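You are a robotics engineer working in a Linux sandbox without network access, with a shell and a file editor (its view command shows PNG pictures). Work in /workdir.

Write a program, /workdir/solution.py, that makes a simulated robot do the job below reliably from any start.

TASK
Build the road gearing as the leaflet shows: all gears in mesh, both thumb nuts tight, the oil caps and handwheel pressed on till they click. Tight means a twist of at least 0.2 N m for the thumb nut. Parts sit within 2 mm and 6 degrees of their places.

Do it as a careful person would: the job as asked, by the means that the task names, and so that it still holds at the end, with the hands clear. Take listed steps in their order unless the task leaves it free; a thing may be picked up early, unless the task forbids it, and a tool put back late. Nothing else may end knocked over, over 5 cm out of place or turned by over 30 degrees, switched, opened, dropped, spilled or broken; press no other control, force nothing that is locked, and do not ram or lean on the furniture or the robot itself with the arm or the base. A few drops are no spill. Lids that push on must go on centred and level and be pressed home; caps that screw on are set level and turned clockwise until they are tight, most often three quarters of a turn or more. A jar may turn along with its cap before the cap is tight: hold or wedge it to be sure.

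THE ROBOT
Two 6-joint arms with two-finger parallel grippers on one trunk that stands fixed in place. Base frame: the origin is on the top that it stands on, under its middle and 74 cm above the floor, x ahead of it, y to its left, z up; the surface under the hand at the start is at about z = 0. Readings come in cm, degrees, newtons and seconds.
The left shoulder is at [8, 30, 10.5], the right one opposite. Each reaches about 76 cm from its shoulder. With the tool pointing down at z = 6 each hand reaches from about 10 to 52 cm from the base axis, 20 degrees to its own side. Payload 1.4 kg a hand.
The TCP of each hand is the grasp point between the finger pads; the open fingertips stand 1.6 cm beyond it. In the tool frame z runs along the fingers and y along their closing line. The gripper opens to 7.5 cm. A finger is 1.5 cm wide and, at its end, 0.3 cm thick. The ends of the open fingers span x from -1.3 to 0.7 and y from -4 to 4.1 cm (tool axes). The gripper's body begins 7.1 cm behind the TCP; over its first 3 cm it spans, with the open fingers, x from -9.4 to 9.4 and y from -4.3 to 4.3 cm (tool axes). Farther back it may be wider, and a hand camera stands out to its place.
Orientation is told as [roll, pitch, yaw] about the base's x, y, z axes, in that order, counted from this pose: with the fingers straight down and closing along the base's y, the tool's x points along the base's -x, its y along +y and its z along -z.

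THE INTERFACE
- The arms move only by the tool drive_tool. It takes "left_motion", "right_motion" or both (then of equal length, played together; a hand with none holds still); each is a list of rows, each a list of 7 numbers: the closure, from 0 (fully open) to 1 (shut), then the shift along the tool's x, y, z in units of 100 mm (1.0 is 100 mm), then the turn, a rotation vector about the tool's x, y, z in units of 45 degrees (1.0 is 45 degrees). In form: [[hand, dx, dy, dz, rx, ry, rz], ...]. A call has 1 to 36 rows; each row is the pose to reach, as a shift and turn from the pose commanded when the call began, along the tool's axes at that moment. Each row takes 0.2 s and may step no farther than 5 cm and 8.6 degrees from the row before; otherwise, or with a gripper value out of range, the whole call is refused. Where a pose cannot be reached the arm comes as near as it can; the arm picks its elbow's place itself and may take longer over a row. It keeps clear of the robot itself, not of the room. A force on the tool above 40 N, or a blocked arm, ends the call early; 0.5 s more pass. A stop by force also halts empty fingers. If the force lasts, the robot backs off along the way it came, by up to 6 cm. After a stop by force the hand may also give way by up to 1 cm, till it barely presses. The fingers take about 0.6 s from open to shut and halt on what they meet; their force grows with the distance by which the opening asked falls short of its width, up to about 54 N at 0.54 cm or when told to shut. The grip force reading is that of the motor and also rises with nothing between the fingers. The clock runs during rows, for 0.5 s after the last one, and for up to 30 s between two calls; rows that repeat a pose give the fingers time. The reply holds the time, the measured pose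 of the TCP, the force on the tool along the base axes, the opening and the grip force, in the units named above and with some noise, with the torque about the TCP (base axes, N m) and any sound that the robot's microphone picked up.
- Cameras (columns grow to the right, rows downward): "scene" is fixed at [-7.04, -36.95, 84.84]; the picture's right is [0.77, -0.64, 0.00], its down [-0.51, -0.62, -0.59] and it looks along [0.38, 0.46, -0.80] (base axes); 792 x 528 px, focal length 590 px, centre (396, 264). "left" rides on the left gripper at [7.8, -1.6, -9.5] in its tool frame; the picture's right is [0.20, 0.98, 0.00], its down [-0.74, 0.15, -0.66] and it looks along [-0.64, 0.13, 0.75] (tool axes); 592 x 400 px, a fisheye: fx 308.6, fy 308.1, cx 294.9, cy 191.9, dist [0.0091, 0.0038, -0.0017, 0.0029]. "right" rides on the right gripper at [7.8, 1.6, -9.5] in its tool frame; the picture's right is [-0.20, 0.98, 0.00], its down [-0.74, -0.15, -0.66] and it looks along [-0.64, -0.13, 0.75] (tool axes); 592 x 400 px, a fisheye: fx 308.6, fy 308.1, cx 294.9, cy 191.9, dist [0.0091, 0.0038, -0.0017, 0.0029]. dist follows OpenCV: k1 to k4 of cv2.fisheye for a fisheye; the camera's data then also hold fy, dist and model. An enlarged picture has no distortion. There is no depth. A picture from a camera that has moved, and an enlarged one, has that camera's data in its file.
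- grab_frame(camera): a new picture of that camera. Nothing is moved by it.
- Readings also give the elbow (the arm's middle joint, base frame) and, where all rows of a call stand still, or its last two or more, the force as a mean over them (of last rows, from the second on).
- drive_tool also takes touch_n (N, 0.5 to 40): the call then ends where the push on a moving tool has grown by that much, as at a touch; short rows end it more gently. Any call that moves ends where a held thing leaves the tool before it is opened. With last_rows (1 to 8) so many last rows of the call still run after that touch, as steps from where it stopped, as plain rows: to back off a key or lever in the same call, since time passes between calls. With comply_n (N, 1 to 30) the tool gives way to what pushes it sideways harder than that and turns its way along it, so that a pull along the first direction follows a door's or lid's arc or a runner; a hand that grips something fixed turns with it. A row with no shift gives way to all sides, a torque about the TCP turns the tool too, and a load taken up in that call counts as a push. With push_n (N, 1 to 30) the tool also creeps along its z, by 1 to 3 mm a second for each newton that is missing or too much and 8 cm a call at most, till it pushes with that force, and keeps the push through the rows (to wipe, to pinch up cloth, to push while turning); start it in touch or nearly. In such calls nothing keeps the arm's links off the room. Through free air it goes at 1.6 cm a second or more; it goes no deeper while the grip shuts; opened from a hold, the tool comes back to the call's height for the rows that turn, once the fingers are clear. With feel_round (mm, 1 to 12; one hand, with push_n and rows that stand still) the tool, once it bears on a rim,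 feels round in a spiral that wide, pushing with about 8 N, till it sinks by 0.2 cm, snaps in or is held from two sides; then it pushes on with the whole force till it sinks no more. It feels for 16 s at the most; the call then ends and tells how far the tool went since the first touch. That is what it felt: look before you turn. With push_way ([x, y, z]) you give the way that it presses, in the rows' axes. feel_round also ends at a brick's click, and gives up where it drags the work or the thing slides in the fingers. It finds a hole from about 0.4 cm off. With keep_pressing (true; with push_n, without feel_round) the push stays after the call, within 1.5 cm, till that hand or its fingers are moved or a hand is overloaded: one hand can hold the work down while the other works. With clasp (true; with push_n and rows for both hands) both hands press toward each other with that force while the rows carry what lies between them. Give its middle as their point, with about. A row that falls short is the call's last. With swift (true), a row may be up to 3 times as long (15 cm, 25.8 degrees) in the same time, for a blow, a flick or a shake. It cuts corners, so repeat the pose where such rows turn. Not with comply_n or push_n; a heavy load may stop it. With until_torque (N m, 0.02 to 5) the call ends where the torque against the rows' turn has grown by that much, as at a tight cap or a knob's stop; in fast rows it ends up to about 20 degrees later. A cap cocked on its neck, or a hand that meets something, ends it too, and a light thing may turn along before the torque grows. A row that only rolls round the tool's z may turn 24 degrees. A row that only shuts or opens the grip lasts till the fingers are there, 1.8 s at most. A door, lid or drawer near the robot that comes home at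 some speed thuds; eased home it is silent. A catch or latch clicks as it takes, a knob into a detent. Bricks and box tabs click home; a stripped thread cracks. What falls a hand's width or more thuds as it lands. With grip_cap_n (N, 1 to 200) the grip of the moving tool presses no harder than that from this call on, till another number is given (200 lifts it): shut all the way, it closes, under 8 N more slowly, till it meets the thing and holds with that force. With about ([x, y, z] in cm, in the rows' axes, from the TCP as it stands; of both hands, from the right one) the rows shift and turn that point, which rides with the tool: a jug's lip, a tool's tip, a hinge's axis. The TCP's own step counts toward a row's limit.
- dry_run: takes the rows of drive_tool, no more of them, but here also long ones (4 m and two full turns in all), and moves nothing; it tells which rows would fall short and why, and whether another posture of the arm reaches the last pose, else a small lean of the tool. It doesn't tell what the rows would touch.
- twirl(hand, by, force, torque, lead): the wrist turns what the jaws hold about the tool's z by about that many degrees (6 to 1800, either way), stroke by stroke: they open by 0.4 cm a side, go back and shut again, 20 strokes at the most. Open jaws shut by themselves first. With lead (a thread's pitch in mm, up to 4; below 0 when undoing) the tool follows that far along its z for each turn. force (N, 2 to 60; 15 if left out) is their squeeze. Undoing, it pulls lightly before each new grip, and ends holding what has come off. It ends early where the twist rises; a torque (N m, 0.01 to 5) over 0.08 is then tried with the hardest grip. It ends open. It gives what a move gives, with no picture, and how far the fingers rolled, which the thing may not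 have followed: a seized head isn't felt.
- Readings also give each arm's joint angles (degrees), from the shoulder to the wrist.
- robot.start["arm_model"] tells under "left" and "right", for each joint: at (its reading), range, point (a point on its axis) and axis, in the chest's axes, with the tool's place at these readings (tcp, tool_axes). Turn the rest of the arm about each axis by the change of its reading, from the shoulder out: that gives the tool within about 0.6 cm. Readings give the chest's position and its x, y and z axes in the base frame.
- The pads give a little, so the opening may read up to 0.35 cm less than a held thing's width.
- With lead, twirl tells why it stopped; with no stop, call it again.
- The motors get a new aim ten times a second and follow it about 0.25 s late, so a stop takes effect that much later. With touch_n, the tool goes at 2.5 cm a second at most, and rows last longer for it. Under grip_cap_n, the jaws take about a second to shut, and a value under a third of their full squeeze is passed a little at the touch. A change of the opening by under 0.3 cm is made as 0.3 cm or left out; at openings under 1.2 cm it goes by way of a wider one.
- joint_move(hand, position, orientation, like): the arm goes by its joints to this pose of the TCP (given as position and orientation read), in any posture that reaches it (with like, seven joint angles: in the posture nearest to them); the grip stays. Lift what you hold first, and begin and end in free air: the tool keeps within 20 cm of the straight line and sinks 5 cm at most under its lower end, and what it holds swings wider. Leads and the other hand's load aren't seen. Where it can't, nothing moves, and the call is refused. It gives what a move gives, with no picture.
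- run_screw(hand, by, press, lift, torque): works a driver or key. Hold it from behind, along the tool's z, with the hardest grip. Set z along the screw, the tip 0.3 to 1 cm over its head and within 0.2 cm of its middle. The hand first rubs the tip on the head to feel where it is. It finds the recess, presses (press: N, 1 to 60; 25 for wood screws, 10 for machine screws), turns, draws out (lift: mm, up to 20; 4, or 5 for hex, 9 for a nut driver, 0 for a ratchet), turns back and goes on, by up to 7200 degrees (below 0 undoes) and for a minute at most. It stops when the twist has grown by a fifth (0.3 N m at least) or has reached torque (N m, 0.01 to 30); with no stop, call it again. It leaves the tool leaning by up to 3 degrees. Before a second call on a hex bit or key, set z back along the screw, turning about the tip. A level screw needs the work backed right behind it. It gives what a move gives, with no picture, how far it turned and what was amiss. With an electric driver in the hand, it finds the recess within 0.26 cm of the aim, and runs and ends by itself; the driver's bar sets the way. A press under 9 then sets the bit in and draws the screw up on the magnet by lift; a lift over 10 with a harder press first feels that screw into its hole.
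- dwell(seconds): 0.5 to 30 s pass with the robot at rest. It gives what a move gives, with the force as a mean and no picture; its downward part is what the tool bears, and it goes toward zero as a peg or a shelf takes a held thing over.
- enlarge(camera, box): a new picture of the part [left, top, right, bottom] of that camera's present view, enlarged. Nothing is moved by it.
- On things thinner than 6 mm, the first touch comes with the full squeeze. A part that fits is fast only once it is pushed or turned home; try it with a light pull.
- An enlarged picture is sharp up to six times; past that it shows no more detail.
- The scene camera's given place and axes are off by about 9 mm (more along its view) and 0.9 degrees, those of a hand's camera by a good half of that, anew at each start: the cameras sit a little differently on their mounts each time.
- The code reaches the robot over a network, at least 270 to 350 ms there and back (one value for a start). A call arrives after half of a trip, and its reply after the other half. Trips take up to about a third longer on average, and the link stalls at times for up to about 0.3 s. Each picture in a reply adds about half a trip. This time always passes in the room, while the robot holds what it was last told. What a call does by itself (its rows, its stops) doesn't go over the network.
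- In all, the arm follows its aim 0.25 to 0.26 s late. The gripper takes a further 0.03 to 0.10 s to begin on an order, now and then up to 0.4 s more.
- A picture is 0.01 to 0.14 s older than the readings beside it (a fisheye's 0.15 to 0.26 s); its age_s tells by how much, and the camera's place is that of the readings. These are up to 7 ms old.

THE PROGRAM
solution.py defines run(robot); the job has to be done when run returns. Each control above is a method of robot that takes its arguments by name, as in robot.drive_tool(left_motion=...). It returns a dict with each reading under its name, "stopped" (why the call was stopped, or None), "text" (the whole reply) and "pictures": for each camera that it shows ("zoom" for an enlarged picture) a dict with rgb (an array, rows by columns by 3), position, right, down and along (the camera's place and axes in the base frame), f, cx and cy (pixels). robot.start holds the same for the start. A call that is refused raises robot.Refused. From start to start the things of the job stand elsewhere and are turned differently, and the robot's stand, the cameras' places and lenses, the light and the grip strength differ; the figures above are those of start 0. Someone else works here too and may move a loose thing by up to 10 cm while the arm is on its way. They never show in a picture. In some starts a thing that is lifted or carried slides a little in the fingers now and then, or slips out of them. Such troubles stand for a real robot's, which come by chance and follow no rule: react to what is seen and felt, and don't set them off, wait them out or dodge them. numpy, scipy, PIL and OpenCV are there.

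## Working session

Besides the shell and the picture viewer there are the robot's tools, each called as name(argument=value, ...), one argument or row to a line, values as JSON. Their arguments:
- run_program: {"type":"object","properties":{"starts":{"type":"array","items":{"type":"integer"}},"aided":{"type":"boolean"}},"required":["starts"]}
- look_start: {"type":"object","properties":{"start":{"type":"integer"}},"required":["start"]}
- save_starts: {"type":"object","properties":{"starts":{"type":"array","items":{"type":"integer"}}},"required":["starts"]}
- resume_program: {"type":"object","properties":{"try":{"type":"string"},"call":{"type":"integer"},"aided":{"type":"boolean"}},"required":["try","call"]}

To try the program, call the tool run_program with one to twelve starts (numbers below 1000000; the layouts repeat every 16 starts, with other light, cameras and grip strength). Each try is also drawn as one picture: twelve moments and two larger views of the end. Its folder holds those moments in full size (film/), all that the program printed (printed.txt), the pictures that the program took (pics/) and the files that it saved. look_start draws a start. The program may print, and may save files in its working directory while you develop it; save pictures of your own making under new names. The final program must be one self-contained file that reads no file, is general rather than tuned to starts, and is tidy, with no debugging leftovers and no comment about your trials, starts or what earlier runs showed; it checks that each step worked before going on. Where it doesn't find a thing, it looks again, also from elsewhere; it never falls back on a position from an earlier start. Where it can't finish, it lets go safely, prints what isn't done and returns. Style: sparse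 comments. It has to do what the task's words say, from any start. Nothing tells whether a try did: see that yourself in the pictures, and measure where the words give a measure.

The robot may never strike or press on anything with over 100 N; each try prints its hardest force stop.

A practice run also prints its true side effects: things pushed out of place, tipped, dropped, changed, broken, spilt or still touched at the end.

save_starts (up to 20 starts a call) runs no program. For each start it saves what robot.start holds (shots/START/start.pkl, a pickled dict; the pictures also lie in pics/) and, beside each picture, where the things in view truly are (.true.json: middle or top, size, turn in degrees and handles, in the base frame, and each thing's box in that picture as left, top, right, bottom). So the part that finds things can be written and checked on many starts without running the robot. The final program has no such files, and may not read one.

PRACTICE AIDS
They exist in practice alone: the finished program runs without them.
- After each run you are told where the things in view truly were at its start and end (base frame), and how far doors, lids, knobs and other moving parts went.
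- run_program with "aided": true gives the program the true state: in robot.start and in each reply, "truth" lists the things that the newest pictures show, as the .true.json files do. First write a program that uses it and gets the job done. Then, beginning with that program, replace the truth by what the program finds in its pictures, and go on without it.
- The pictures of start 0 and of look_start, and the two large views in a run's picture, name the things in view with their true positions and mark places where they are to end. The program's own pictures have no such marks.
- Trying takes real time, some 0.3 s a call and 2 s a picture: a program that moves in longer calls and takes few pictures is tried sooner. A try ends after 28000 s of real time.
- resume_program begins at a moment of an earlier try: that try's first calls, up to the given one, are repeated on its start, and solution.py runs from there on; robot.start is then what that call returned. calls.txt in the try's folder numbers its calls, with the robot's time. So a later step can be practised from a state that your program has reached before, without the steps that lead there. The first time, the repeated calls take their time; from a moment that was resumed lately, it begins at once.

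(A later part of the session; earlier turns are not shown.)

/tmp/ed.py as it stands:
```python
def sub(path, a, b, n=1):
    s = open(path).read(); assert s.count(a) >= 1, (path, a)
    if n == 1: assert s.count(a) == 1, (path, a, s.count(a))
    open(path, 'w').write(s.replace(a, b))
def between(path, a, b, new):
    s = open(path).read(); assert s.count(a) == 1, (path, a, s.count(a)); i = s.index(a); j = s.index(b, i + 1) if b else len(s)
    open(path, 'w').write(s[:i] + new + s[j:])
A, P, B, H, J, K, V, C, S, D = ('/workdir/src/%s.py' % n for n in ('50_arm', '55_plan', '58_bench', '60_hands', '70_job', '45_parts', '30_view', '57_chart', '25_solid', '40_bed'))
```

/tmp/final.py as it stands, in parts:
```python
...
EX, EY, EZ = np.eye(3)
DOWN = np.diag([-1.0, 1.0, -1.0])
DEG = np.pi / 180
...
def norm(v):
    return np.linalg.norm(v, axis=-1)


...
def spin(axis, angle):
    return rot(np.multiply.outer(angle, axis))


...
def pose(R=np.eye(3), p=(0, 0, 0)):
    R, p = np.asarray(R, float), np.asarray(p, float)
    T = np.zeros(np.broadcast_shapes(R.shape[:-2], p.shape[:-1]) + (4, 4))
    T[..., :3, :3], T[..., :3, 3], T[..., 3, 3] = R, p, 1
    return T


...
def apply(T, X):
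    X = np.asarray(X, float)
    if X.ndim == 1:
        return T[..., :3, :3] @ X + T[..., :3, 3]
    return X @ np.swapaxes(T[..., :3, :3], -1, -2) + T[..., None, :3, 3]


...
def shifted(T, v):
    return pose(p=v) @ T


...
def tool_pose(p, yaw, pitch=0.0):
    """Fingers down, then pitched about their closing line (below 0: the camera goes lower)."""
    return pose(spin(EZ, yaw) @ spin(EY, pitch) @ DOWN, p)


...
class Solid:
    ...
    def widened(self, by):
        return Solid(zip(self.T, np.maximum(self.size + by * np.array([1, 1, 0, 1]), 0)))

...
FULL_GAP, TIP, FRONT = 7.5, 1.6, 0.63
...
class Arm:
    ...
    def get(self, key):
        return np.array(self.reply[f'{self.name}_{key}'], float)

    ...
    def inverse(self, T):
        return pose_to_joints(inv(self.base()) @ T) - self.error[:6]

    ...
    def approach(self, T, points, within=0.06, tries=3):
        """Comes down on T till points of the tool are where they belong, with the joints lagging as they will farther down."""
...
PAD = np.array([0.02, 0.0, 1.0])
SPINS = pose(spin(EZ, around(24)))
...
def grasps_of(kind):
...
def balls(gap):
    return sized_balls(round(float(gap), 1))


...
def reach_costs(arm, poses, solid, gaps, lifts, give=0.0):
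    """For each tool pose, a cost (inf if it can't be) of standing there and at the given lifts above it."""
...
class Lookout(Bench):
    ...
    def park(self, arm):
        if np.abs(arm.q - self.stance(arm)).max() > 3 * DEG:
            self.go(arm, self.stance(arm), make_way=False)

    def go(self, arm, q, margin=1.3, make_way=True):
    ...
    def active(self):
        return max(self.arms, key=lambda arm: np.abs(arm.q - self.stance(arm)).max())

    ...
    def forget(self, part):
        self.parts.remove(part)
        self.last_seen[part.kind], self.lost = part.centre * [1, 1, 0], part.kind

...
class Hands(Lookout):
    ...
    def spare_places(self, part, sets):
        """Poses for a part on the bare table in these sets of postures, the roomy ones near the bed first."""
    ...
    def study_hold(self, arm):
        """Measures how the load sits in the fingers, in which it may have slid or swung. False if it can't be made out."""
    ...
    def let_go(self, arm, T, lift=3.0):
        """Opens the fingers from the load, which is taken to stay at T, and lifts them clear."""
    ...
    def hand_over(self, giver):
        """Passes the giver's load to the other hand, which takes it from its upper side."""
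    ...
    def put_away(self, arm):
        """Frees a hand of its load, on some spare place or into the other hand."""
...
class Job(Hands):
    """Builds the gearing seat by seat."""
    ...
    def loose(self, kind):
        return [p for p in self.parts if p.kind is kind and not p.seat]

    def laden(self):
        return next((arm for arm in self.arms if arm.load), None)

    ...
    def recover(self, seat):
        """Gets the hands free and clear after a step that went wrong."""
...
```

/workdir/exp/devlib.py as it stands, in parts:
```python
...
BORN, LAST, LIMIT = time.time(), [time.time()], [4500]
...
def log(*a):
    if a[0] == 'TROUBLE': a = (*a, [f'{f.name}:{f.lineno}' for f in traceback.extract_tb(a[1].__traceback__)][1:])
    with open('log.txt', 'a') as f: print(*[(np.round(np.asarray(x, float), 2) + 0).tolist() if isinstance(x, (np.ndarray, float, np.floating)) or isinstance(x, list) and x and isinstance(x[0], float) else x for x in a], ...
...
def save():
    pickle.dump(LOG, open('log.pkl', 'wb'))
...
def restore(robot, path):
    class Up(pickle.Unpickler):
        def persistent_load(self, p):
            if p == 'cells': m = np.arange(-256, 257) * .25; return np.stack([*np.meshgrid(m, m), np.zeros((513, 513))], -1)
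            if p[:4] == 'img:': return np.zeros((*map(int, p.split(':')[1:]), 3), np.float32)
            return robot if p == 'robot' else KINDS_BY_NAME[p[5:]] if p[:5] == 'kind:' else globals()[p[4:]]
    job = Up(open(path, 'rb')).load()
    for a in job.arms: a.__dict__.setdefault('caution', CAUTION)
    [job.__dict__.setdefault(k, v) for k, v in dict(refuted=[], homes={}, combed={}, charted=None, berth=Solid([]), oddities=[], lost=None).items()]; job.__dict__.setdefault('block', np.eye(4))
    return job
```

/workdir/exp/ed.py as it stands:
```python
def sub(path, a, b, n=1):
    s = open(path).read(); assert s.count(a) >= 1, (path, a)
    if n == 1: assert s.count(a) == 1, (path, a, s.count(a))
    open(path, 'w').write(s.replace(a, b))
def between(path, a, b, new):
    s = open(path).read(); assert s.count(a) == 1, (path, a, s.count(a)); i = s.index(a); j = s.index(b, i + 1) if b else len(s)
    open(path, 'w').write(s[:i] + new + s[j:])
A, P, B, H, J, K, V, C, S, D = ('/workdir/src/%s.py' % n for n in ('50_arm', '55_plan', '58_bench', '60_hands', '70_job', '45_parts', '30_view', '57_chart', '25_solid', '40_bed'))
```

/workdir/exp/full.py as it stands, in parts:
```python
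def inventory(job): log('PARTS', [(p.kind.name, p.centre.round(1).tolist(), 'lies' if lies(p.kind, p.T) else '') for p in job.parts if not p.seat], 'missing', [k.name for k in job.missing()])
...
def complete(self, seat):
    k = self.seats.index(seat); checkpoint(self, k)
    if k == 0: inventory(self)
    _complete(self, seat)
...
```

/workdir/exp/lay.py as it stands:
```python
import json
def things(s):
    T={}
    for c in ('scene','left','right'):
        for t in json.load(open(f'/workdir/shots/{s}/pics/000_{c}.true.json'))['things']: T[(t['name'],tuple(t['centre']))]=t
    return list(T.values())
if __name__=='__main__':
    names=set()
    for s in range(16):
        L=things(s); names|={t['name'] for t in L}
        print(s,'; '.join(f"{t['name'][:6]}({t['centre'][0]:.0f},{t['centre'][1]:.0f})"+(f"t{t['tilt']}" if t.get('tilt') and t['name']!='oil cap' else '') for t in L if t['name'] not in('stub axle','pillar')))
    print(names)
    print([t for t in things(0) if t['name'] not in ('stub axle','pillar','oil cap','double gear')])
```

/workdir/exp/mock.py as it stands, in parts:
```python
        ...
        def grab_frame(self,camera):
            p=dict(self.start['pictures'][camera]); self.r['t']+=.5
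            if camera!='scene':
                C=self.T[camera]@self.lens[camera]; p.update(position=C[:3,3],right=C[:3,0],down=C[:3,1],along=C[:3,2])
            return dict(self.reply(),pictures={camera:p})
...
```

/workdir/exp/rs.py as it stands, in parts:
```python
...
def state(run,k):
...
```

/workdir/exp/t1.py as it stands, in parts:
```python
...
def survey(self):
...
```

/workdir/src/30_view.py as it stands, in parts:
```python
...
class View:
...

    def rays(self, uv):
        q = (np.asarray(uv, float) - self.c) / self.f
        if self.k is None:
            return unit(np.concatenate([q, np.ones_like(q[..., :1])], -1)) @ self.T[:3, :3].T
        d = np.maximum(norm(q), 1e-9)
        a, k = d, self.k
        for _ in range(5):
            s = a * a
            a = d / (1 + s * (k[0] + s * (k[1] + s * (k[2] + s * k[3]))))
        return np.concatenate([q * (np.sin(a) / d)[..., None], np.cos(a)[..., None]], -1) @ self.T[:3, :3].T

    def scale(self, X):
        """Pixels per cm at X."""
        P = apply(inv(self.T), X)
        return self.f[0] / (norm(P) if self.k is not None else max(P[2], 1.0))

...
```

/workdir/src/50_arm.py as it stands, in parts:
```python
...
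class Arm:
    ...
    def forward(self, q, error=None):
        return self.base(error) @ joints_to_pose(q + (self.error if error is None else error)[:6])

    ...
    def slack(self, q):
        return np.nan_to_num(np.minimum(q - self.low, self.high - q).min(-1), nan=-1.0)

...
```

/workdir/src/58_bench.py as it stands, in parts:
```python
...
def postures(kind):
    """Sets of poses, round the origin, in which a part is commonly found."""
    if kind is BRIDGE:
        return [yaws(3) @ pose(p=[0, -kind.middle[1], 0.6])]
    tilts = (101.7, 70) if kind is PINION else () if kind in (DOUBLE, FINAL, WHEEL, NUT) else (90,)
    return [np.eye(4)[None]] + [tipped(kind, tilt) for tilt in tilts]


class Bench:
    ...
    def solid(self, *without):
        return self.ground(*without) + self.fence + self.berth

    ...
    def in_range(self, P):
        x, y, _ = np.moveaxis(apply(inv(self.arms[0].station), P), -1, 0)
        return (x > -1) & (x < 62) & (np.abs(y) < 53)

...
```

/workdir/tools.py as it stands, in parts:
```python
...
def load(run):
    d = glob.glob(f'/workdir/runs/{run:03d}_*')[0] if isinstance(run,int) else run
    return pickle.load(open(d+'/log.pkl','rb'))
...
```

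```bash
cd /workdir; ./py - <<'EOF'
from ed import *
between(V, "    def rays(self", "    def scale(self", "")
sub('/workdir/exp/devlib.py', "oddities=[], lost=None)", "oddities=[], lost=None, glimpses=[])")
EOF
cat > exp/g14.py <<'EOF'
from rs import *
job = state('038_start2', 14); arm = job.arms[1]; rng = np.random.default_rng(0)
print([a for a in dir(arm) if not a.startswith('__')])
Q = rng.uniform(-1, 1, (400000, 6)) * np.array([110, 100, 150, 100, 100, 120]) * DEG
Q = Q[arm.slack(Q) > .12]; T = arm.forward(Q); print(len(Q))
ok = (T[:, 2, 2] > np.sin(15 * DEG)) & (T[:, 2, 3] < 22) & (T[:, 2, 3] > 3) & job.in_range(T[:, :3, 3]) & (norm(T[:, :2, 3]) < 33)
Q, T = Q[ok], T[ok]; print(len(Q))
c = reach_costs(arm, T, job.solid().widened(1), np.full(len(T), 7.), (0.,)); T = T[c < np.inf]; print(len(T))
for t in T[np.argsort(T[:, 2, 3])][:200:10]: print(t[:3, 3], np.arcsin(t[2, 2]) / DEG)
EOF
./py exp/g14.py; sed -n '/^class Arm/,/def drive/p' src/50_arm.py
```

```text
['T', 'approach', 'base', 'beside', 'calibrate', 'camera_doubt', 'camera_misfit', 'caution', 'clicked', 'command', 'drive', 'error', 'first', 'fix', 'follow', 'forward', 'gap', 'get', 'grip', 'held_gap', 'high', 'hold', 'inverse', 'lean', 'lens', 'lift', 'load', 'localise', 'low', 'mount', 'mount_seen', 'move', 'name', 'opening', 'picture', 'play', 'q', 'read_joints', 'reading', 'reply', 'robot', 'root', 'rows', 'seen_at', 'shade', 'shunned', 'sight_fingers', 'sightings', 'sink', 'slack', 'spread', 'squeeze', 'station', 'strain', 'trace', 'travel', 'zoom']
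89313
136
25
[15.75 11.99 16.76] 20.498524503164983
[ 1.22  9.61 20.14] 16.42250023929321
[ 4.83 17.5  21.45] 24.81763410838083
class Arm:
    """One arm. Its poses are true ones in the world; error holds the joints' offsets, the camera's and the stand's."""

    def __init__(self, robot, name):
        self.robot, self.name, self.reply = robot, name, robot.start
        model = robot.start['arm_model'][name]
        self.root = pose(p=np.add([*model['point'][0][:2], model['point'][1][2]], [0, 0, robot.start['chest position'][2]]))
        span = np.array(model['range'], float)[[0, 1, 3, 4, 5, 6]] - np.array([0, 0, 0, 0, 90, 0])[:, None]
        span *= np.sign([model['axis'][0][2], 1, 1, 1, 1, 1])[:, None]
        self.low, self.high = span.min(1) * DEG, span.max(1) * DEG
        self.low[2] = max(self.low[2], BEND + 8 * DEG)
        self.first = View(robot.start['pictures'][name])
        self.lens = inv(self.reading()) @ self.first.read
        self.station = np.eye(4)
        self.error, self.spread = np.zeros(15), np.diag(ERROR_SPREAD ** 2)
        self.sightings, self.mount_seen = [], None
        self.fix = np.eye(4)
        self.command = self.reading()
        self.opening, self.squeeze = FULL_GAP, None
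        self.load = self.hold = self.held_gap = None
        self.clicked, self.shunned, self.caution, self.beside = False, [], CAUTION, Solid([])

    def get(self, key):
        return np.array(self.reply[f'{self.name}_{key}'], float)

    def reading(self):
        roll, pitch, yaw = self.get('orientation') * DEG
        return pose(spin(EZ, yaw) @ spin(EY, pitch) @ spin(EX, roll) @ DOWN, self.get('position'))

    def read_joints(self, T):
        return pose_to_joints(inv(self.root) @ T)

    @property
    def q(self):
        return self.read_joints(self.reading())

    @property
    def gap(self):
        return float(self.get('finger_gap'))

    def base(self, error=None):
        return self.station @ self.root @ pose(p=(self.error if error is None else error)[12:])

    def mount(self, error=None):
        return twist((self.error if error is None else error)[6:12]) @ self.lens

    def forward(self, q, error=None):
        return self.base(error) @ joints_to_pose(q + (self.error if error is None else error)[:6])

    def inverse(self, T):
        return pose_to_joints(inv(self.base()) @ T) - self.error[:6]

    def slack(self, q):
        return np.nan_to_num(np.minimum(q - self.low, self.high - q).min(-1), nan=-1.0)

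    @property
    def T(self):
        return self.forward(self.q) @ self.fix

    def strain(self, q, point, force):
        """How far beyond q the soft joints must aim for a point of the tool to push with that force."""
        here = apply(self.forward(q), point)
        return np.stack([(apply(self.forward(q + 1e-5 * d), point) - here) @ force for d in np.eye(6)], -1) / (1e-5 * STIFFNESS)

    def camera_misfit(self, error, q, T):
        return untwist(inv(T) @ self.forward(q, error) @ self.mount(error))

    def calibrate(self):
        q, T, root = (np.array(a) for a in zip(*self.sightings))

        def residuals(e):
            r = (root @ self.camera_misfit(e, q, T)[..., None])[..., 0]
            r = r / np.maximum(1, norm(r) / 4)[:, None] ** 0.5
            seen = [] if self.mount_seen is None else self.mount_seen[1] @ (e[6:12] - self.mount_seen[0])
            return np.concatenate([r.ravel(), e / ERROR_SPREAD, seen])
        for _ in range(3):
            r = residuals(self.error)
            J = np.stack([(residuals(self.error + 1e-5 * d) - r) / 1e-5 for d in np.eye(15)], 1)
            self.spread = np.linalg.inv(J.T @ J)
            self.error = self.error - self.spread @ J.T @ r

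    def sight_fingers(self, views):
        """Learns the camera's place from the open fingers, which stand still while the ground changes."""
        view = copy.copy(views[0])
        view.img, view.T = np.mean([v.img for v in views], 0), self.lens
        view.hidden, view.tensors = np.zeros_like(view.hidden), {}
        z = np.concatenate([np.linspace(1.35, -1.0, 16), np.linspace(-1.35, -3.5, 20)])
        edge = [np.stack([0.6 + 0 * z, FULL_GAP / 2 + finger_thickness(z + dz), z + dz], 1) for dz in (0, 0.01)]
        X = np.concatenate([edge[0], grid([0.55], FULL_GAP / 2 + np.array([0.02, 0.08, 0.14]), [TIP])])
        D = np.concatenate([unit(edge[1] - edge[0]), np.tile(-EY, (3, 1))])
        c = Contour(np.concatenate([X, X * [1, -1, 1]]), np.concatenate([D, D * [-1, 1, -1]]))
        T = search(view, np.eye(4), np.eye(4), c, [1.6, 1.6, 1.6, 0, 0, 0], 4000)
        fit = refine(view, T, np.eye(4), np.diag(2 * ERROR_SPREAD[6:12]) ** 2, lambda _: c, [3, 2, 1.5], np.eye(4), 0.5)
        if fit.support > 0.7:
            self.mount_seen = untwist(inv(fit.T)), np.linalg.cholesky(np.linalg.inv(fit.cov)).T
        return fit

    def camera_doubt(self, q):
        T = self.forward(q) @ self.mount()
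        J = np.stack([self.camera_misfit(self.error + 1e-5 * d, q, T) / 1e-5 for d in np.eye(15)], 1)
        return J @ self.spread @ J.T + MODEL_NOISE

    def picture(self, box=None):
        if box is None:
            view = View(self.robot.grab_frame(camera=self.name)['pictures'][self.name], self)
        else:
            view = View(self.robot.enlarge(camera=self.name, box=[int(round(b)) for b in box])['pictures']['zoom'], self)
        view.q = self.read_joints(view.read @ inv(self.lens))
        view.T = self.forward(view.q) @ self.fix @ self.mount()
        return view

    def zoom(self, centre, radius):
        """An enlarged picture of a ball in the world, or None where it is out of view."""
        view = self.first
        view.T = self.T @ self.mount()
        size = np.array([view.w, view.h])
        uv, half = view.project(centre), np.clip(radius * view.scale(centre), 40, view.h / 2 - 1)
        if not view.inside(uv, 3):
            return None
        uv = np.clip(uv, half, size - half)
        return self.picture([*(uv - half), *(uv + half)])

    def shade(self, view):
        """Marks as hidden what the hand and its load cover in one of its own views."""
        tool = view.T @ inv(self.mount())
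        for X in [*hand_hulls(self.gap), *(self.load.kind.solid.at(self.hold).corners() if self.load else ())]:
            view.paint(view.hidden, apply(tool, X), 0.012 * view.f[0])
        return view

    def localise(self, view):
        """Corrects the view and the arm's pose by the bed plate, if enough of it shows. Gives the doubt that is left."""
        doubt = 2 * self.camera_doubt(view.q)
        vague = np.sqrt(np.trace(doubt[3:, 3:])) > 2.1 * DEG
        believed, view.T = view.T, self.forward(view.q) @ self.mount()
        rough = find_bed(view, [0, 0], 22, yaws(3, 13, -12)) if vague else None
        fit = sight_bed(view, doubt, [40, 25, 14, 7, 4, 2.5, 2] if vague else [12, 6, 3.5, 2.5, 2], np.eye(4) if rough is None else rough)
        log('  bed', fit.count, fit.support)
        if fit.count < (200 if vague else 20) or fit.support < (0.7 if vague else 0.5 if fit.count < 50 else 0.35):
            view.T = believed
            return doubt
        if fit.count > 140 and all(np.abs(view.q - s[0]).max() > 6 * DEG for s in self.sightings):
            self.sightings.append((view.q, fit.T, np.linalg.cholesky(np.linalg.inv(MODEL_NOISE + 4 * fit.cov)).T))
            self.calibrate()
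        self.seen_at(view, fit.T)
        return 4 * fit.cov

    def seen_at(self, view, T):
        view.T, self.fix = T, inv(self.forward(view.q)) @ T @ inv(self.mount())

    def rows(self, poses):
        steps = untwist(inv(self.command) @ np.array(poses))
        wide = np.flatnonzero(norm(steps[:, 3:]) > 165 * DEG)
        return [[float(x) for x in (1 - self.opening / FULL_GAP, *(s[:3] / 10), *(s[3:] / (45 * DEG)))]
                for s in (steps[:wide[0]] if len(wide) else steps)]

    def drive(self, poses, **options):
```

```bash
cd /workdir; cat > exp/g14.py <<'EOF'
from rs import *
job = state('038_start2', 14); rng = np.random.default_rng(0)
for arm in job.arms:
  for el in (-5, 5, 15):
    n = 60000; P = np.c_[rng.uniform(-18, 22, n), rng.uniform(-38, 38, n), rng.uniform(5, 18, n)]
    T = tool_pose(P, rng.uniform(-np.pi, np.pi, n), rng.choice([-1, 1], n) * (90 + el) * DEG)
    T = T[job.bare[((P[:, 1] + 64) * 4).astype(int), ((P[:, 0] + 64) * 4).astype(int)]]
    c = reach_costs(arm, T, job.solid().widened(1), np.full(len(T), 7.), (0.,)); T = T[c < np.inf]; print(arm.name, el, len(T), T[np.argsort(T[:, 2, 3])][:30:10, :3, 3].round(1).tolist())
EOF
./py exp/g14.py
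```

```text
left -5 1570 [[21.9, 10.4, 10.5], [-3.9, 35.7, 10.7], [9.4, 36.2, 11.2]]
left 5 775 [[19.5, 29.5, 12.3], [-7.0, -17.4, 12.8], [18.0, 34.2, 13.1]]
left 15 89 [[21.5, -14.4, 15.0], [-14.9, -32.3, 16.1], [16.6, -14.9, 16.7]]
right -5 1198 [[2.3, -35.4, 10.5], [-14.2, -4.3, 10.7], [14.5, 14.0, 11.1]]
right 5 677 [[-17.6, -1.6, 12.2], [17.4, 3.1, 12.8], [3.1, 30.3, 13.2]]
right 15 256 [[-12.3, 11.8, 13.9], [-7.2, 14.4, 14.9], [15.2, 24.5, 15.6]]
```

```bash
cd /workdir; cat > exp/g13.py <<'EOF'


# upside-down practice: the other hand takes the part from below and lays it on its top
class Got(BaseException): pass
def truth_of(job, kind):
    t = job.robot.grab_frame(camera='scene').get('truth') or []; y0 = min((9.4, 4.4, -.6), key=lambda y: abs(y + job.arms[0].station[1, 3]))
    return [(np.round(np.add(x['centre'], [-25.5, -y0 - .05, 0]), 1).tolist(), x.get('tilt')) for x in t if x['name'] == kind.name]
def insert(self, plan): raise Got
Job.insert = insert
_counter, BELOW = counter_grasps, [False]
def counter_grasps(arm):
    if not BELOW[0]: return _counter(arm)
    kind = arm.load.kind
    if kind.wheels:
        R = spin(EY, np.pi / 2) @ spin(EZ, np.array([1, -1]) * np.pi / 2) @ DOWN
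        G, width = (SPINS[:, None] @ (pose(R, np.array([3.25, 0, 0.45])) @ pose(p=-PAD - 0.1 * EZ))).reshape(-1, 4, 4), 0.9
    else:
        g = grasps_of(kind); z = kind.grips[0]; width = kind.width(z)
        G = (SPINS[:, None] @ pose(spin(EX, np.pi), 2 * z * EZ) @ g.G[(np.abs(g.pitch) <= 6) & (g.cost < g.cost.min() + 0.5)]).reshape(-1, 4, 4)
    fingers = np.concatenate([balls(arm.gap), balls(min(arm.gap + 1.6, FULL_GAP))]); hand = np.concatenate([balls(width), balls(min(width + 1.8, FULL_GAP))])
    apart = np.array([(norm(apply(arm.hold @ g, hand[:, None, :3]) - fingers[:, :3]) - hand[:, 3:] - fingers[:, 3]).min() for g in G])
    log('  below', apart.max())
    return G[apart > max(0.1, min(apart.max() - 0.2, 2.0))], width
def drop(job, rng, seat):
    job.study_hold(job.laden()); BELOW[0] = True
    try: job.hand_over(job.laden())
    finally: BELOW[0] = False
    arm = job.laden(); part = arm.load; kind = part.kind; part.moves = 0
    places = job.spare_places(part, postures(kind)[:1])[:60]; n = 3000
    P = np.array(places)[rng.integers(len(places), size=n), :3, 3]
    R = spin(EZ, rng.uniform(-np.pi, np.pi, n)) @ spin(EX, rng.choice([-1, 1], n) * rng.uniform(40, 55, n) * DEG * bool(kind.wheels)) @ DOWN
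    T = pose(R, P) @ pose(p=-apply(arm.hold, kind.middle)); T = T[(T @ arm.hold)[:, 2, 2] < -0.5]
    T = shifted(T, (0.5 - apply(T @ arm.hold, kind.skin)[..., 2].min(1, keepdims=True)) * EZ)
    c = reach_costs(arm, T, job.solid(part).widened(1), np.full(len(T), arm.gap + 1), (0.0, 4.0)); T = T[c.argmin()]
    job.go(arm, arm.inverse(shifted(T, 4 * EZ))); arm.approach(T, PAD, 0.2, 2); log('DROP', kind.name, c.min(), T[:3, 3], np.arccos((T @ arm.hold)[2, 2]) / DEG)
    job.let_go(arm, T @ arm.hold); job.forget(part); log('   TRUTH', truth_of(job, kind))
def build(self):
    if self.cells is None: self.survey()
    inventory(self)
    rng = np.random.default_rng(int(abs(self.robot.start['left_position'][0]) * 1000) + 1); LIMIT[0] = 3000
    for k in CASES:
        seat = self.seats[k]; others = self.loose(seat.kind)[1:]
        try:
          for again in (0, 1):
            for p in others: p.seat = seat
            try: self.complete(seat)
            except Got: log('GOT', seat.kind.name, again, 't', self.robot.t)
            save()
            if not again: drop(self, rng, seat)
            else: self.put_away(self.laden()); self.park(self.active()); log('   TRUTH', truth_of(self, seat.kind))
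        except Trouble: log('GAVE UP', traceback.format_exc()); self.recover(seat)
Job.build = build
CASES = [12, 6, 8]
EOF
./mk exp/full.py; ./py exp/t1.py 1 4 9 | grep 'END\|TROUBLE\|Trace'; ./mk exp/full.py exp/g13.py
```

```text
END ALL DONE t 1408.0 calls 604
END ALL DONE t 1484.0 calls 642
END ALL DONE t 1455.0 calls 620
```

run_program(
  starts=[5,2,4,15],
  aided=true,
)

```text
start 5: the program ran to its end; ended at 2892 s after 1268 calls; force stops 0; side effects: none; picture: runs/040_start5/film.png
truly, at the start (base frame, cm): stub axle middle [34.5, -16.8, 3.7], turned -90.0 degrees; stub axle middle [34.5, -21.0, 3.7], turned -90.0 degrees; stub axle middle [34.5, -25.2, 3.7], turned -90.0 degrees; pinion shaft middle [22.7, -32.9, 4.1], turned 169.0 degrees; short spacer middle [44.9, -8.4, 0.5], turned 18.0 degrees; tall spacer middle [21.9, 25.6, 1.0], turned 52.0 degrees; double gear middle [30.5, 29.3, 1.6], turned 104.0 degrees; double gear middle [43.9, 14.5, 1.6], turned -77.0 degrees; final drive gear middle [46.3, 31.9, 1.1], turned 24.0 degrees; bearing bridge middle [36.5, 4.4, 1.9], turned -90.0 degrees; pillar middle [28.5, -17.5, 4.6], turned -90.0 degrees; pillar middle [28.5, -24.5, 4.6], turned -90.0 degrees; thumb nut middle [43.4, -39.2, 0.7], turned 67.0 degrees; thumb nut middle [5.3, -10.5, 0.7], turned 90.0 degrees; oil cap middle [18.4, 11.1, 0.9], turned -3.0 degrees; oil cap middle [15.8, -13.0, 0.9], turned 92.0 degrees
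truly, at the end (base frame, cm): stub axle middle [34.5, -16.8, 3.7], turned -90.0 degrees; stub axle middle [34.5, -21.0, 3.7], turned -90.0 degrees; stub axle middle [34.5, -25.2, 3.7], turned -90.0 degrees; pinion shaft middle [22.7, -32.9, 4.1], turned 169.0 degrees; short spacer middle [44.9, -8.4, 0.5], turned 18.0 degrees; tall spacer middle [21.9, 25.6, 1.0], turned 52.0 degrees; double gear middle [54.5, -20.1, 1.7], turned -40.0 degrees; double gear middle [43.9, 14.5, 1.6], turned -77.0 degrees; final drive gear middle [28.4, -10.5, 4.1], turned 36.0 degrees; bearing bridge middle [36.5, 4.4, 1.9], turned -90.0 degrees; pillar middle [28.5, -17.5, 4.6], turned -90.0 degrees; pillar middle [28.5, -24.5, 4.6], turned -90.0 degrees; thumb nut middle [43.4, -39.2, 0.7], turned 67.0 degrees; thumb nut middle [12.6, -5.2, 0.7], turned -97.0 degrees; oil cap middle [18.4, 11.1, 0.9], turned -3.0 degrees; oil cap middle [15.8, -13.0, 0.9], turned 92.0 degrees

start 2: the program ran to its end; ended at 1335 s after 622 calls; force stops 0; side effects: none; picture: runs/040_start2/film.png
truly, at the start (base frame, cm): stub axle middle [34.5, -11.8, 3.7], turned -90.0 degrees; stub axle middle [34.5, -16.0, 3.7], turned -90.0 degrees; stub axle middle [34.5, -20.2, 3.7], turned -90.0 degrees; pinion shaft middle [24.5, -27.8, 4.1], turned -153.0 degrees; short spacer middle [43.7, 9.4, 0.5], turned -33.0 degrees; tall spacer middle [44.9, 21.2, 1.0], turned 1.0 degrees; double gear middle [20.4, 38.0, 1.6], turned 101.0 degrees; double gear middle [30.7, 48.0, 1.6], turned 86.0 degrees; final drive gear middle [33.0, 32.1, 1.1], turned -102.0 degrees; bearing bridge middle [36.5, 9.4, 1.9], turned -90.0 degrees; pillar middle [28.5, -12.5, 4.6], turned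 -90.0 degrees; pillar middle [28.5, -19.5, 4.6], turned -90.0 degrees; thumb nut middle [13.1, 7.4, 0.7], turned -59.0 degrees; thumb nut middle [4.4, 8.0, 0.7], turned 102.0 degrees; oil cap middle [34.4, -28.8, 0.9], turned 65.0 degrees; oil cap middle [49.6, -14.2, 0.9], turned 4.0 degrees
truly, at the end (base frame, cm): stub axle middle [34.5, -11.8, 3.7], turned -90.0 degrees; stub axle middle [34.5, -16.0, 3.7], turned -90.0 degrees; stub axle middle [34.5, -20.2, 3.7], turned -90.0 degrees; pinion shaft middle [24.5, -27.8, 4.1], turned -153.0 degrees; short spacer middle [43.7, 9.4, 0.5], turned -33.0 degrees; tall spacer middle [44.9, 21.2, 1.0], turned 1.0 degrees; double gear middle [12.5, 11.8, 1.6], turned -168.0 degrees; double gear middle [30.7, 48.0, 1.6], turned 86.0 degrees; final drive gear middle [51.0, -36.2, 1.1], turned 64.0 degrees; bearing bridge middle [36.5, 9.4, 1.9], turned -90.0 degrees; pillar middle [28.5, -12.5, 4.6], turned -90.0 degrees; pillar middle [28.5, -19.5, 4.6], turned -90.0 degrees; thumb nut middle [12.5, -0.1, 0.7], turned -164.0 degrees; thumb nut middle [4.4, 8.0, 0.7], turned 102.0 degrees; oil cap middle [34.4, -28.8, 0.9], turned 65.0 degrees; oil cap middle [49.6, -14.2, 0.9], turned 4.0 degrees

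start 4: the program ran to its end; ended at 1315 s after 580 calls; force stops 0; side effects: none; picture: runs/040_start4/film.png
truly, at the start (base frame, cm): stub axle middle [34.5, -21.8, 3.7], turned -90.0 degrees; stub axle middle [34.5, -26.0, 3.7], turned -90.0 degrees; stub axle middle [34.5, -30.2, 3.7], turned -90.0 degrees; pinion shaft middle [48.5, -37.0, 4.1], turned 177.0 degrees; short spacer middle [42.1, 11.5, 0.5], turned 158.0 degrees; tall spacer middle [23.6, -18.5, 1.0], turned -4.0 degrees; double gear middle [11.8, 16.5, 1.6], turned 51.0 degrees; double gear middle [33.7, 22.7, 1.6], turned 109.0 degrees; final drive gear middle [44.4, 19.5, 1.1], turned -100.0 degrees; bearing bridge middle [36.5, -0.6, 1.9], turned -90.0 degrees; pillar middle [28.5, -22.5, 4.6], turned -90.0 degrees; pillar middle [28.5, -29.5, 4.6], turned -90.0 degrees; thumb nut middle [13.2, -1.5, 0.7], turned -68.0 degrees; thumb nut middle [15.1, -22.1, 0.7], turned -16.0 degrees; oil cap middle [34.0, -17.1, 0.9], turned 3.0 degrees; oil cap middle [13.3, -29.6, 0.9], turned -10.0 degrees
truly, at the end (base frame, cm): stub axle middle [34.5, -21.8, 3.7], turned -90.0 degrees; stub axle middle [34.5, -26.0, 3.7], turned -90.0 degrees; stub axle middle [34.5, -30.2, 3.7], turned -90.0 degrees; pinion shaft middle [48.5, -37.0, 4.1], turned 177.0 degrees; short spacer middle [42.1, 11.5, 0.5], turned 158.0 degrees; tall spacer middle [23.6, -18.5, 1.0], turned -4.0 degrees; double gear middle [11.8, 16.5, 1.6], turned 51.0 degrees; double gear middle [30.1, 25.3, 1.6], turned -169.0 degrees; final drive gear middle [54.2, -32.1, 1.1], turned 60.0 degrees; bearing bridge middle [36.5, -0.6, 1.9], turned -90.0 degrees; pillar middle [28.5, -22.5, 4.6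], turned -90.0 degrees; pillar middle [28.5, -29.5, 4.6], turned -90.0 degrees; thumb nut middle [12.5, 4.6, 0.7], turned 25.0 degrees; thumb nut middle [15.1, -22.1, 0.7], turned -16.0 degrees; oil cap middle [34.0, -17.1, 0.9], turned 3.0 degrees; oil cap middle [13.3, -29.6, 0.9], turned -10.0 degrees

start 15: the program ran to its end; ended at 1689 s after 726 calls; force stops 0; side effects: gears double1 is still touched; picture: runs/040_start15/film.png
truly, at the start (base frame, cm): stub axle middle [34.5, -21.8, 3.7], turned -90.0 degrees; stub axle middle [34.5, -26.0, 3.7], turned -90.0 degrees; stub axle middle [34.5, -30.2, 3.7], turned -90.0 degrees; pinion shaft middle [30.6, -19.8, 3.0], turned -44.0 degrees; short spacer middle [42.4, 17.5, 0.5], turned 134.0 degrees; tall spacer middle [43.8, 2.7, 1.0], turned -146.0 degrees; double gear middle [2.5, 10.9, 1.6], turned 85.0 degrees; double gear middle [32.7, 24.5, 1.6], turned 157.0 degrees; final drive gear middle [43.5, 32.9, 1.1], turned 3.0 degrees; bearing bridge middle [33.6, 1.9, 1.4], turned 96.0 degrees; pillar middle [28.5, -22.5, 4.6], turned -90.0 degrees; pillar middle [28.5, -29.5, 4.6], turned -90.0 degrees; thumb nut middle [44.6, -12.1, 0.7], turned 76.0 degrees; thumb nut middle [4.3, -15.9, 0.7], turned 92.0 degrees; oil cap middle [16.3, -6.1, 0.9], turned 63.0 degrees; oil cap middle [13.9, -9.7, 0.9], turned -167.0 degrees
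truly, at the end (base frame, cm): stub axle middle [34.5, -21.8, 3.7], turned -90.0 degrees; stub axle middle [34.5, -26.0, 3.7], turned -90.0 degrees; stub axle middle [34.5, -30.2, 3.7], turned -90.0 degrees; pinion shaft middle [30.6, -19.8, 3.0], turned -44.0 degrees; short spacer middle [42.4, 17.5, 0.5], turned 134.0 degrees; tall spacer middle [43.8, 2.7, 1.0], turned -146.0 degrees; double gear middle [2.5, 10.9, 1.6], turned 85.0 degrees; double gear middle [34.0, 16.1, 12.5], turned 23.0 degrees; final drive gear middle [27.5, -46.0, 1.1], turned -119.0 degrees; bearing bridge middle [33.6, 1.9, 1.4], turned 96.0 degrees; pillar middle [28.5, -22.5, 4.6], turned -90.0 degrees; pillar middle [28.5, -29.5, 4.6], turned -90.0 degrees; thumb nut middle [12.5, 2.0, 0.7], turned -143.0 degrees; thumb nut middle [4.3, -15.9, 0.7], turned 92.0 degrees; oil cap middle [16.3, -6.1, 0.9], turned 63.0 degrees; oil cap middle [13.9, -9.7, 0.9], turned -167.0 degrees
```

```bash
cd /workdir; for s in 2 4 15 5; do echo "== $s"; grep -E '^(leaflet|sweep|PARTS|MOUNT|RELAY|PASS|DROP|GOT|TROUBLE|EXAMINE|RESCUE|GAVE|   TRUTH|END)' runs/040_start$s/log.txt | grep -v '^PARTS' | sed 's/ slant.*//; s/ \[.advance.*//' | cut -c1-120 | head -42; done
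```

```text
== 2
leaflet 145.18 [24.57, 0.37] -0.34
sweep [-12.25, 33.75, 0.0] []
MOUNT thumb nut 12.46 left cost 0.4 from [-12.34, -2.12, 0.69] to [0.0, 12.46, 9.3]
GOT thumb nut 0 t 190.2
PASS thumb nut left at [15.68, -5.41, 19.68] axis [-0.15, 0.99, 0.02] grasps 12 t 190.2
DROP thumb nut 0.34 [-19.04, -19.03, 2.09] 174.07
   TRUTH [([-19.1, -19.4, 0.7], 180), ([-21.1, -1.5, 0.7], 0)]
EXAMINE thumb nut [-19.29, -19.58, 0.7] found 1.48 [-19.14, -19.38, 0.72] tilt 180.0 True
RESCUE 0.0 thumb nut opening 3.4 width 2.72
RELAY thumb nut 12.46 right cost 1.68 from [-19.14, -19.38, 0.72] to None
PASS thumb nut right at [14.41, -7.77, 19.84] axis [-0.09, 1.0, 0.04] grasps 17 t 283.5
MOUNT thumb nut 12.46 left cost 0.33 from [-13.04, -3.87, 0.72] to [0.0, 12.46, 9.3]
GOT thumb nut 1 t 356.2
   TRUTH [([-13.0, -9.6, 0.7], 0), ([-21.1, -1.5, 0.7], 0)]
MOUNT double gear 3.04 left cost 0.13 from [-5.11, 28.46, 1.55] to [0.0, 3.04, 3.6]
GOT double gear 0 t 391.1
PASS double gear left at [12.49, 0.9, 11.53] axis [-0.19, 0.67, 0.71] grasps 4 t 391.1
DROP double gear 0.0 [14.34, -47.84, 5.8] 144.69
   TRUTH [([17.0, -49.0, 1.8], 140), ([5.2, 38.6, 1.6], 0)]
EXAMINE double gear [17.0, -49.0, 0.45] found 1.2 [17.07, -49.17, 1.85] tilt 141.0 True
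RESCUE 0.0 double gear opening 1.8 width 0.9
RELAY double gear 3.04 right cost 1.32 from [17.07, -49.17, 1.85] to None
TROUBLE the fingers missed the double gear 
EXAMINE double gear [17.07, -49.64, 0.45] found 1.13 [15.77, -48.77, 1.58] tilt 180.0 True
RESCUE 0.0 double gear opening 2.4 width 0.9
RELAY double gear 3.04 right cost 5.96 from [15.77, -48.77, 1.58] to None
TROUBLE the fingers missed the double gear 
EXAMINE double gear [16.05, -48.92, 0.45] found 1.06 [15.55, -48.8, 1.85] tilt 141.0 True
RESCUE 0.0 double gear opening 2.6 width 0.9
RELAY double gear 3.04 right cost 5.06 from [15.55, -48.8, 1.85] to None
PASS double gear right at [14.12, -13.29, 11.34] axis [-0.25, 0.68, 0.69] grasps 23 t 599.6
MOUNT double gear 3.04 left cost 0.14 from [-12.93, 5.0, 1.58] to [0.0, 3.04, 3.6]
GOT double gear 1 t 663.8
   TRUTH [([-13.0, 2.3, 1.6], 0), ([5.2, 38.6, 1.6], 0)]
MOUNT final drive gear -7.15 left cost 0.2 from [7.49, 22.47, 1.1] to [0.0, -7.15, 5.6]
GOT final drive gear 0 t 695.3
PASS final drive gear left at [10.5, 11.78, 10.26] axis [-0.33, 0.42, 0.85] grasps 2 t 695.3
DROP final drive gear 0.0 [19.0, -43.35, 6.0] 139.82
   TRUTH [([19.5, -45.4, 1.1], 180)]
EXAMINE final drive gear [19.44, -45.97, 1.16] found 0.93 [19.58, -45.68, 1.08] tilt 180.0 True
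RESCUE 0.0 final drive gear opening 2.4 width 0.9
RELAY final drive gear -7.15 right cost 9.55 from [19.58, -45.68, 1.08] to None
== 4
leaflet 148.66 [24.5, 0.54] 0.36
sweep [-9.0, 21.25, 0.0] ['double gear']
sweep [-19.5, -21.25, 0.0] []
MOUNT thumb nut 12.46 left cost 0.29 from [-12.27, -0.98, 0.7] to [0.0, 12.46, 9.3]
GOT thumb nut 0 t 183.2
PASS thumb nut left at [-0.14, -6.03, 20.61] axis [0.12, 0.99, -0.04] grasps 10 t 183.2
DROP thumb nut 0.48 [-10.02, -12.97, 2.03] 174.21
   TRUTH [([-9.8, -13.4, 0.7], 180), ([-10.4, -21.6, 0.7], 0)]
EXAMINE thumb nut [-10.06, -13.49, 0.71] found 1.69 [-9.84, -13.38, 0.72] tilt 180.0 True
RESCUE 0.0 thumb nut opening 3.4 width 2.72
RELAY thumb nut 12.46 right cost 1.67 from [-9.84, -13.38, 0.72] to None
PASS thumb nut right at [15.11, 16.45, 21.14] axis [-0.19, 0.97, 0.18] grasps 23 t 280.3
MOUNT thumb nut 12.46 left cost 0.25 from [-9.95, 4.96, 0.72] to [0.0, 12.46, 9.3]
GOT thumb nut 1 t 348.8
   TRUTH [([-13.0, 5.1, 0.7], 0), ([-10.4, -21.6, 0.7], 0)]
MOUNT double gear 3.04 left cost 0.19 from [8.11, 23.13, 1.55] to [0.0, 3.04, 3.6]
GOT double gear 0 t 384.5
PASS double gear left at [3.11, 22.01, 10.06] axis [-0.49, 0.44, 0.75] grasps 6 t 384.5
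DROP double gear 0.0 [1.43, 26.67, 6.13] 138.37
   TRUTH [([-13.7, 17.0, 1.6], 0), ([1.9, 28.8, 1.8], 140)]
EXAMINE double gear [2.0, 29.0, 0.45] found 1.14 [1.55, 28.89, 1.84] tilt 141.0 True
RESCUE 0.0 double gear opening 1.8 width 0.9
RELAY double gear 3.04 right cost 1.32 from [1.55, 28.89, 1.84] to None
TROUBLE the fingers missed the double gear 
EXAMINE double gear [1.83, 29.31, 0.45] found 1.15 [1.78, 29.78, 1.85] tilt 141.0 True
RESCUE 0.0 double gear opening 1.8 width 0.9
RELAY double gear 3.04 right cost 1.32 from [1.78, 29.78, 1.85] to None
PASS double gear right at [0.87, -5.2, 15.62] axis [0.17, 0.84, 0.52] grasps 24 t 561.6
MOUNT double gear 3.04 left cost 0.19 from [5.04, 26.04, 1.58] to [0.0, 3.04, 3.6]
GOT double gear 1 t 632.9
   TRUTH [([-13.7, 17.0, 1.6], 0), ([5.0, 25.8, 1.6], 0)]
MOUNT final drive gear -7.15 left cost 0.4 from [18.75, 19.97, 1.11] to [0.0, -7.15, 5.6]
GOT final drive gear 0 t 666.9
PASS final drive gear left at [2.87, 22.24, 10.44] axis [-0.49, 0.44, 0.75] grasps 2 t 666.9
DROP final drive gear 0.0 [26.02, -31.69, 5.46] 144.66
   TRUTH [([28.7, -30.8, 1.1], 180)]
EXAMINE final drive gear [28.92, -30.82, 1.26] found 0.98 [28.71, -31.04, 1.08] tilt 0.0 True
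MOUNT final drive gear -7.15 right cost 0.65 from [28.71, -31.04, 1.08] to [0.0, -7.15, 5.6]
TROUBLE the final drive gear is not where it was 
EXAMINE final drive gear [5.0, 25.95, 1.58] found 1.25 [5.06, 25.68, 1.08] tilt 0.0 True
MOUNT final drive gear -7.15 left cost 0.4 from [5.06, 25.68, 1.08] to [0.0, -7.15, 5.6]
TROUBLE the fingers missed the final drive gear 
== 15
leaflet 141.36 [24.51, 0.16] 0.75
sweep [7.75, -1.25, 0.0] ['oil cap']
sweep [-11.5, 34.25, 0.0] ['oil cap']
sweep [-21.0, 23.0, 0.0] ['oil cap']
sweep [-20.75, 38.5, 0.0] ['oil cap']
sweep [-18.25, -44.25, 0.0] ['oil cap']
sweep [33.5, -24.0, 0.0] ['oil cap']
sweep [7.25, 5.75, 0.0] ['oil cap']
sweep [8.0, -7.75, 0.0] ['oil cap']
sweep [1.75, -32.5, 0.0] ['oil cap']
sweep [5.25, 39.25, 0.0] []
MOUNT thumb nut 12.46 right cost 1.47 from [18.98, -11.49, 0.7] to [0.0, 12.46, 9.3]
GOT thumb nut 0 t 269.3
PASS thumb nut right at [15.1, 2.94, 16.26] axis [0.29, -0.94, 0.19] grasps 11 t 269.3
DROP thumb nut inf [-9.85, -1.09, 1.8] 173.98
   TRUTH []
EXAMINE thumb nut [-9.83, -0.88, 0.7] found 1.63 [-9.67, -0.67, 0.72] tilt 180.0 True
RESCUE 0.0 thumb nut opening 3.4 width 2.72
RELAY thumb nut 12.46 left cost 1.66 from [-9.67, -0.67, 0.72] to None
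PASS thumb nut left at [11.2, 0.64, 18.14] axis [0.13, -0.98, -0.16] grasps 30 t 364.6
MOUNT thumb nut 12.46 left cost 0.52 from [-9.96, 2.07, 0.72] to [0.0, 12.46, 9.3]
GOT thumb nut 1 t 448.8
   TRUTH [([-13.0, 2.6, 0.7], 0), ([-21.2, -15.4, 0.7], 0)]
MOUNT double gear 3.04 left cost 0.36 from [7.14, 24.94, 1.53] to [0.0, 3.04, 3.6]
GOT double gear 0 t 486.4
PASS double gear left at [15.67, 7.91, 10.79] axis [-0.67, 0.47, 0.57] grasps 4 t 486.4
DROP double gear 0.0 [21.19, -39.07, 6.87] 131.26
   TRUTH [([-23.0, 11.5, 1.6], 0), ([22.9, -39.2, 1.8], 140)]
EXAMINE double gear [23.0, -40.0, 0.45] found 1.23 [22.84, -39.35, 1.85] tilt 141.0 True
RESCUE 0.0 double gear opening 1.8 width 0.9
RELAY double gear 3.04 right cost 1.32 from [22.84, -39.35, 1.85] to None
TROUBLE the double gear is not where it was 
EXAMINE double gear [22.84, -39.35, 0.45] found 1.08 [22.75, -39.5, 1.85] tilt 141.0 True
RESCUE 0.0 double gear opening 1.8 width 0.9
RELAY double gear 3.04 right cost 1.32 from [22.75, -39.5, 1.85] to None
TROUBLE the double gear is not where it was 
EXAMINE double gear [22.75, -39.5, 0.45] found 1.09 [22.74, -39.52, 1.84] tilt 141.0 True
RESCUE 0.0 double gear opening 1.8 width 0.9
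RELAY double gear 3.04 right cost 1.32 from [22.74, -39.52, 1.84] to None
TROUBLE the double gear is not where it was 
EXAMINE double gear [22.74, -39.52, 0.45] found 1.09 [22.73, -39.5, 1.84] tilt 141.0 True
RESCUE 0.0 double gear opening 1.8 width 0.9
== 5
leaflet 38.2 [24.53, -0.05] -1.66
leaflet 159.88 [24.93, -0.45] 0.34
sweep [9.75, 0.75, 0.0] ['bearing bridge', 'oil cap']
sweep [-9.25, -22.5, 0.0] ['oil cap']
sweep [-18.0, 18.0, 0.0] []
MOUNT thumb nut 12.46 left cost 1.43 from [-20.2, -14.99, 0.72] to [0.0, 12.46, 9.3]
GOT thumb nut 0 t 211.4
PASS thumb nut left at [11.91, 8.6, 12.4] axis [-0.28, 0.96, 0.04] grasps 9 t 211.4
DROP thumb nut 0.1 [-9.9, -21.97, 2.19] 173.73
   TRUTH [([17.9, -43.7, 0.7], 0), ([-9.1, -21.8, 0.7], 180)]
EXAMINE thumb nut [-9.78, -22.02, 0.72] found 1.62 [-9.13, -21.86, 0.72] tilt 180.0 True
RESCUE 0.0 thumb nut opening 3.4 width 2.72
RELAY thumb nut 12.46 right cost 1.68 from [-9.13, -21.86, 0.72] to None
PASS thumb nut right at [11.16, -20.37, 21.4] axis [0.53, 0.85, -0.02] grasps 18 t 313.3
MOUNT thumb nut 12.46 left cost 0.33 from [-15.98, -12.98, 0.72] to [0.0, 12.46, 9.3]
GOT thumb nut 1 t 387.1
   TRUTH [([17.9, -43.7, 0.7], 0), ([-12.9, -9.6, 0.7], 0)]
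MOUNT double gear 3.04 left cost 0.06 from [4.93, 24.58, 1.59] to [0.0, 3.04, 3.6]
TROUBLE the double gear is not where it was 
EXAMINE double gear [4.93, 24.58, 0.45] nothing -0.07
EXAMINE double gear [2.29, 31.32, 0.49] found 1.3 [2.46, 33.38, 1.58] tilt 0.0 True
MOUNT double gear 3.04 left cost 0.06 from [2.46, 33.38, 1.58] to [0.0, 3.04, 3.6]
GOT double gear 0 t 477.5
PASS double gear left at [15.1, 11.23, 11.2] axis [-0.73, 0.5, 0.46] grasps 4 t 477.5
DROP double gear 0.0 [27.05, -28.73, 6.71] 132.55
   TRUTH [([29.7, -27.8, 1.8], 140), ([18.4, 10.0, 1.6], 0)]
EXAMINE double gear [29.0, -28.0, 0.45] found 0.99 [29.37, -28.5, 1.85] tilt 141.0 True
RESCUE 0.0 double gear opening 1.8 width 0.9
RELAY double gear 3.04 right cost 1.32 from [29.37, -28.5, 1.85] to None
TROUBLE the double gear is not where it was 
EXAMINE double gear [29.37, -28.5, 0.45] nothing 0.66
EXAMINE double gear [27.09, -21.92, 0.49] nothing 0.74
EXAMINE double gear [0.0, -10.0, 3.17] nothing -0.06
EXAMINE double gear [0.0, 0.0, 3.17] nothing 0.09
EXAMINE double gear [0.0, 10.0, 3.17] nothing -0.11
sweep [31.75, -27.5, 0.0] ['double gear']
sweep [19.75, -7.5, 0.0] ['double gear']
sweep [16.0, 3.5, 0.0] ['double gear']
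sweep [13.0, 14.5, 0.0] ['double gear']
EXAMINE double gear [27.9, 20.61, 6.48] nothing 0.01
sweep [10.25, -12.75, 0.0] ['double gear']
sweep [19.25, -42.5, 0.0] ['double gear']
```

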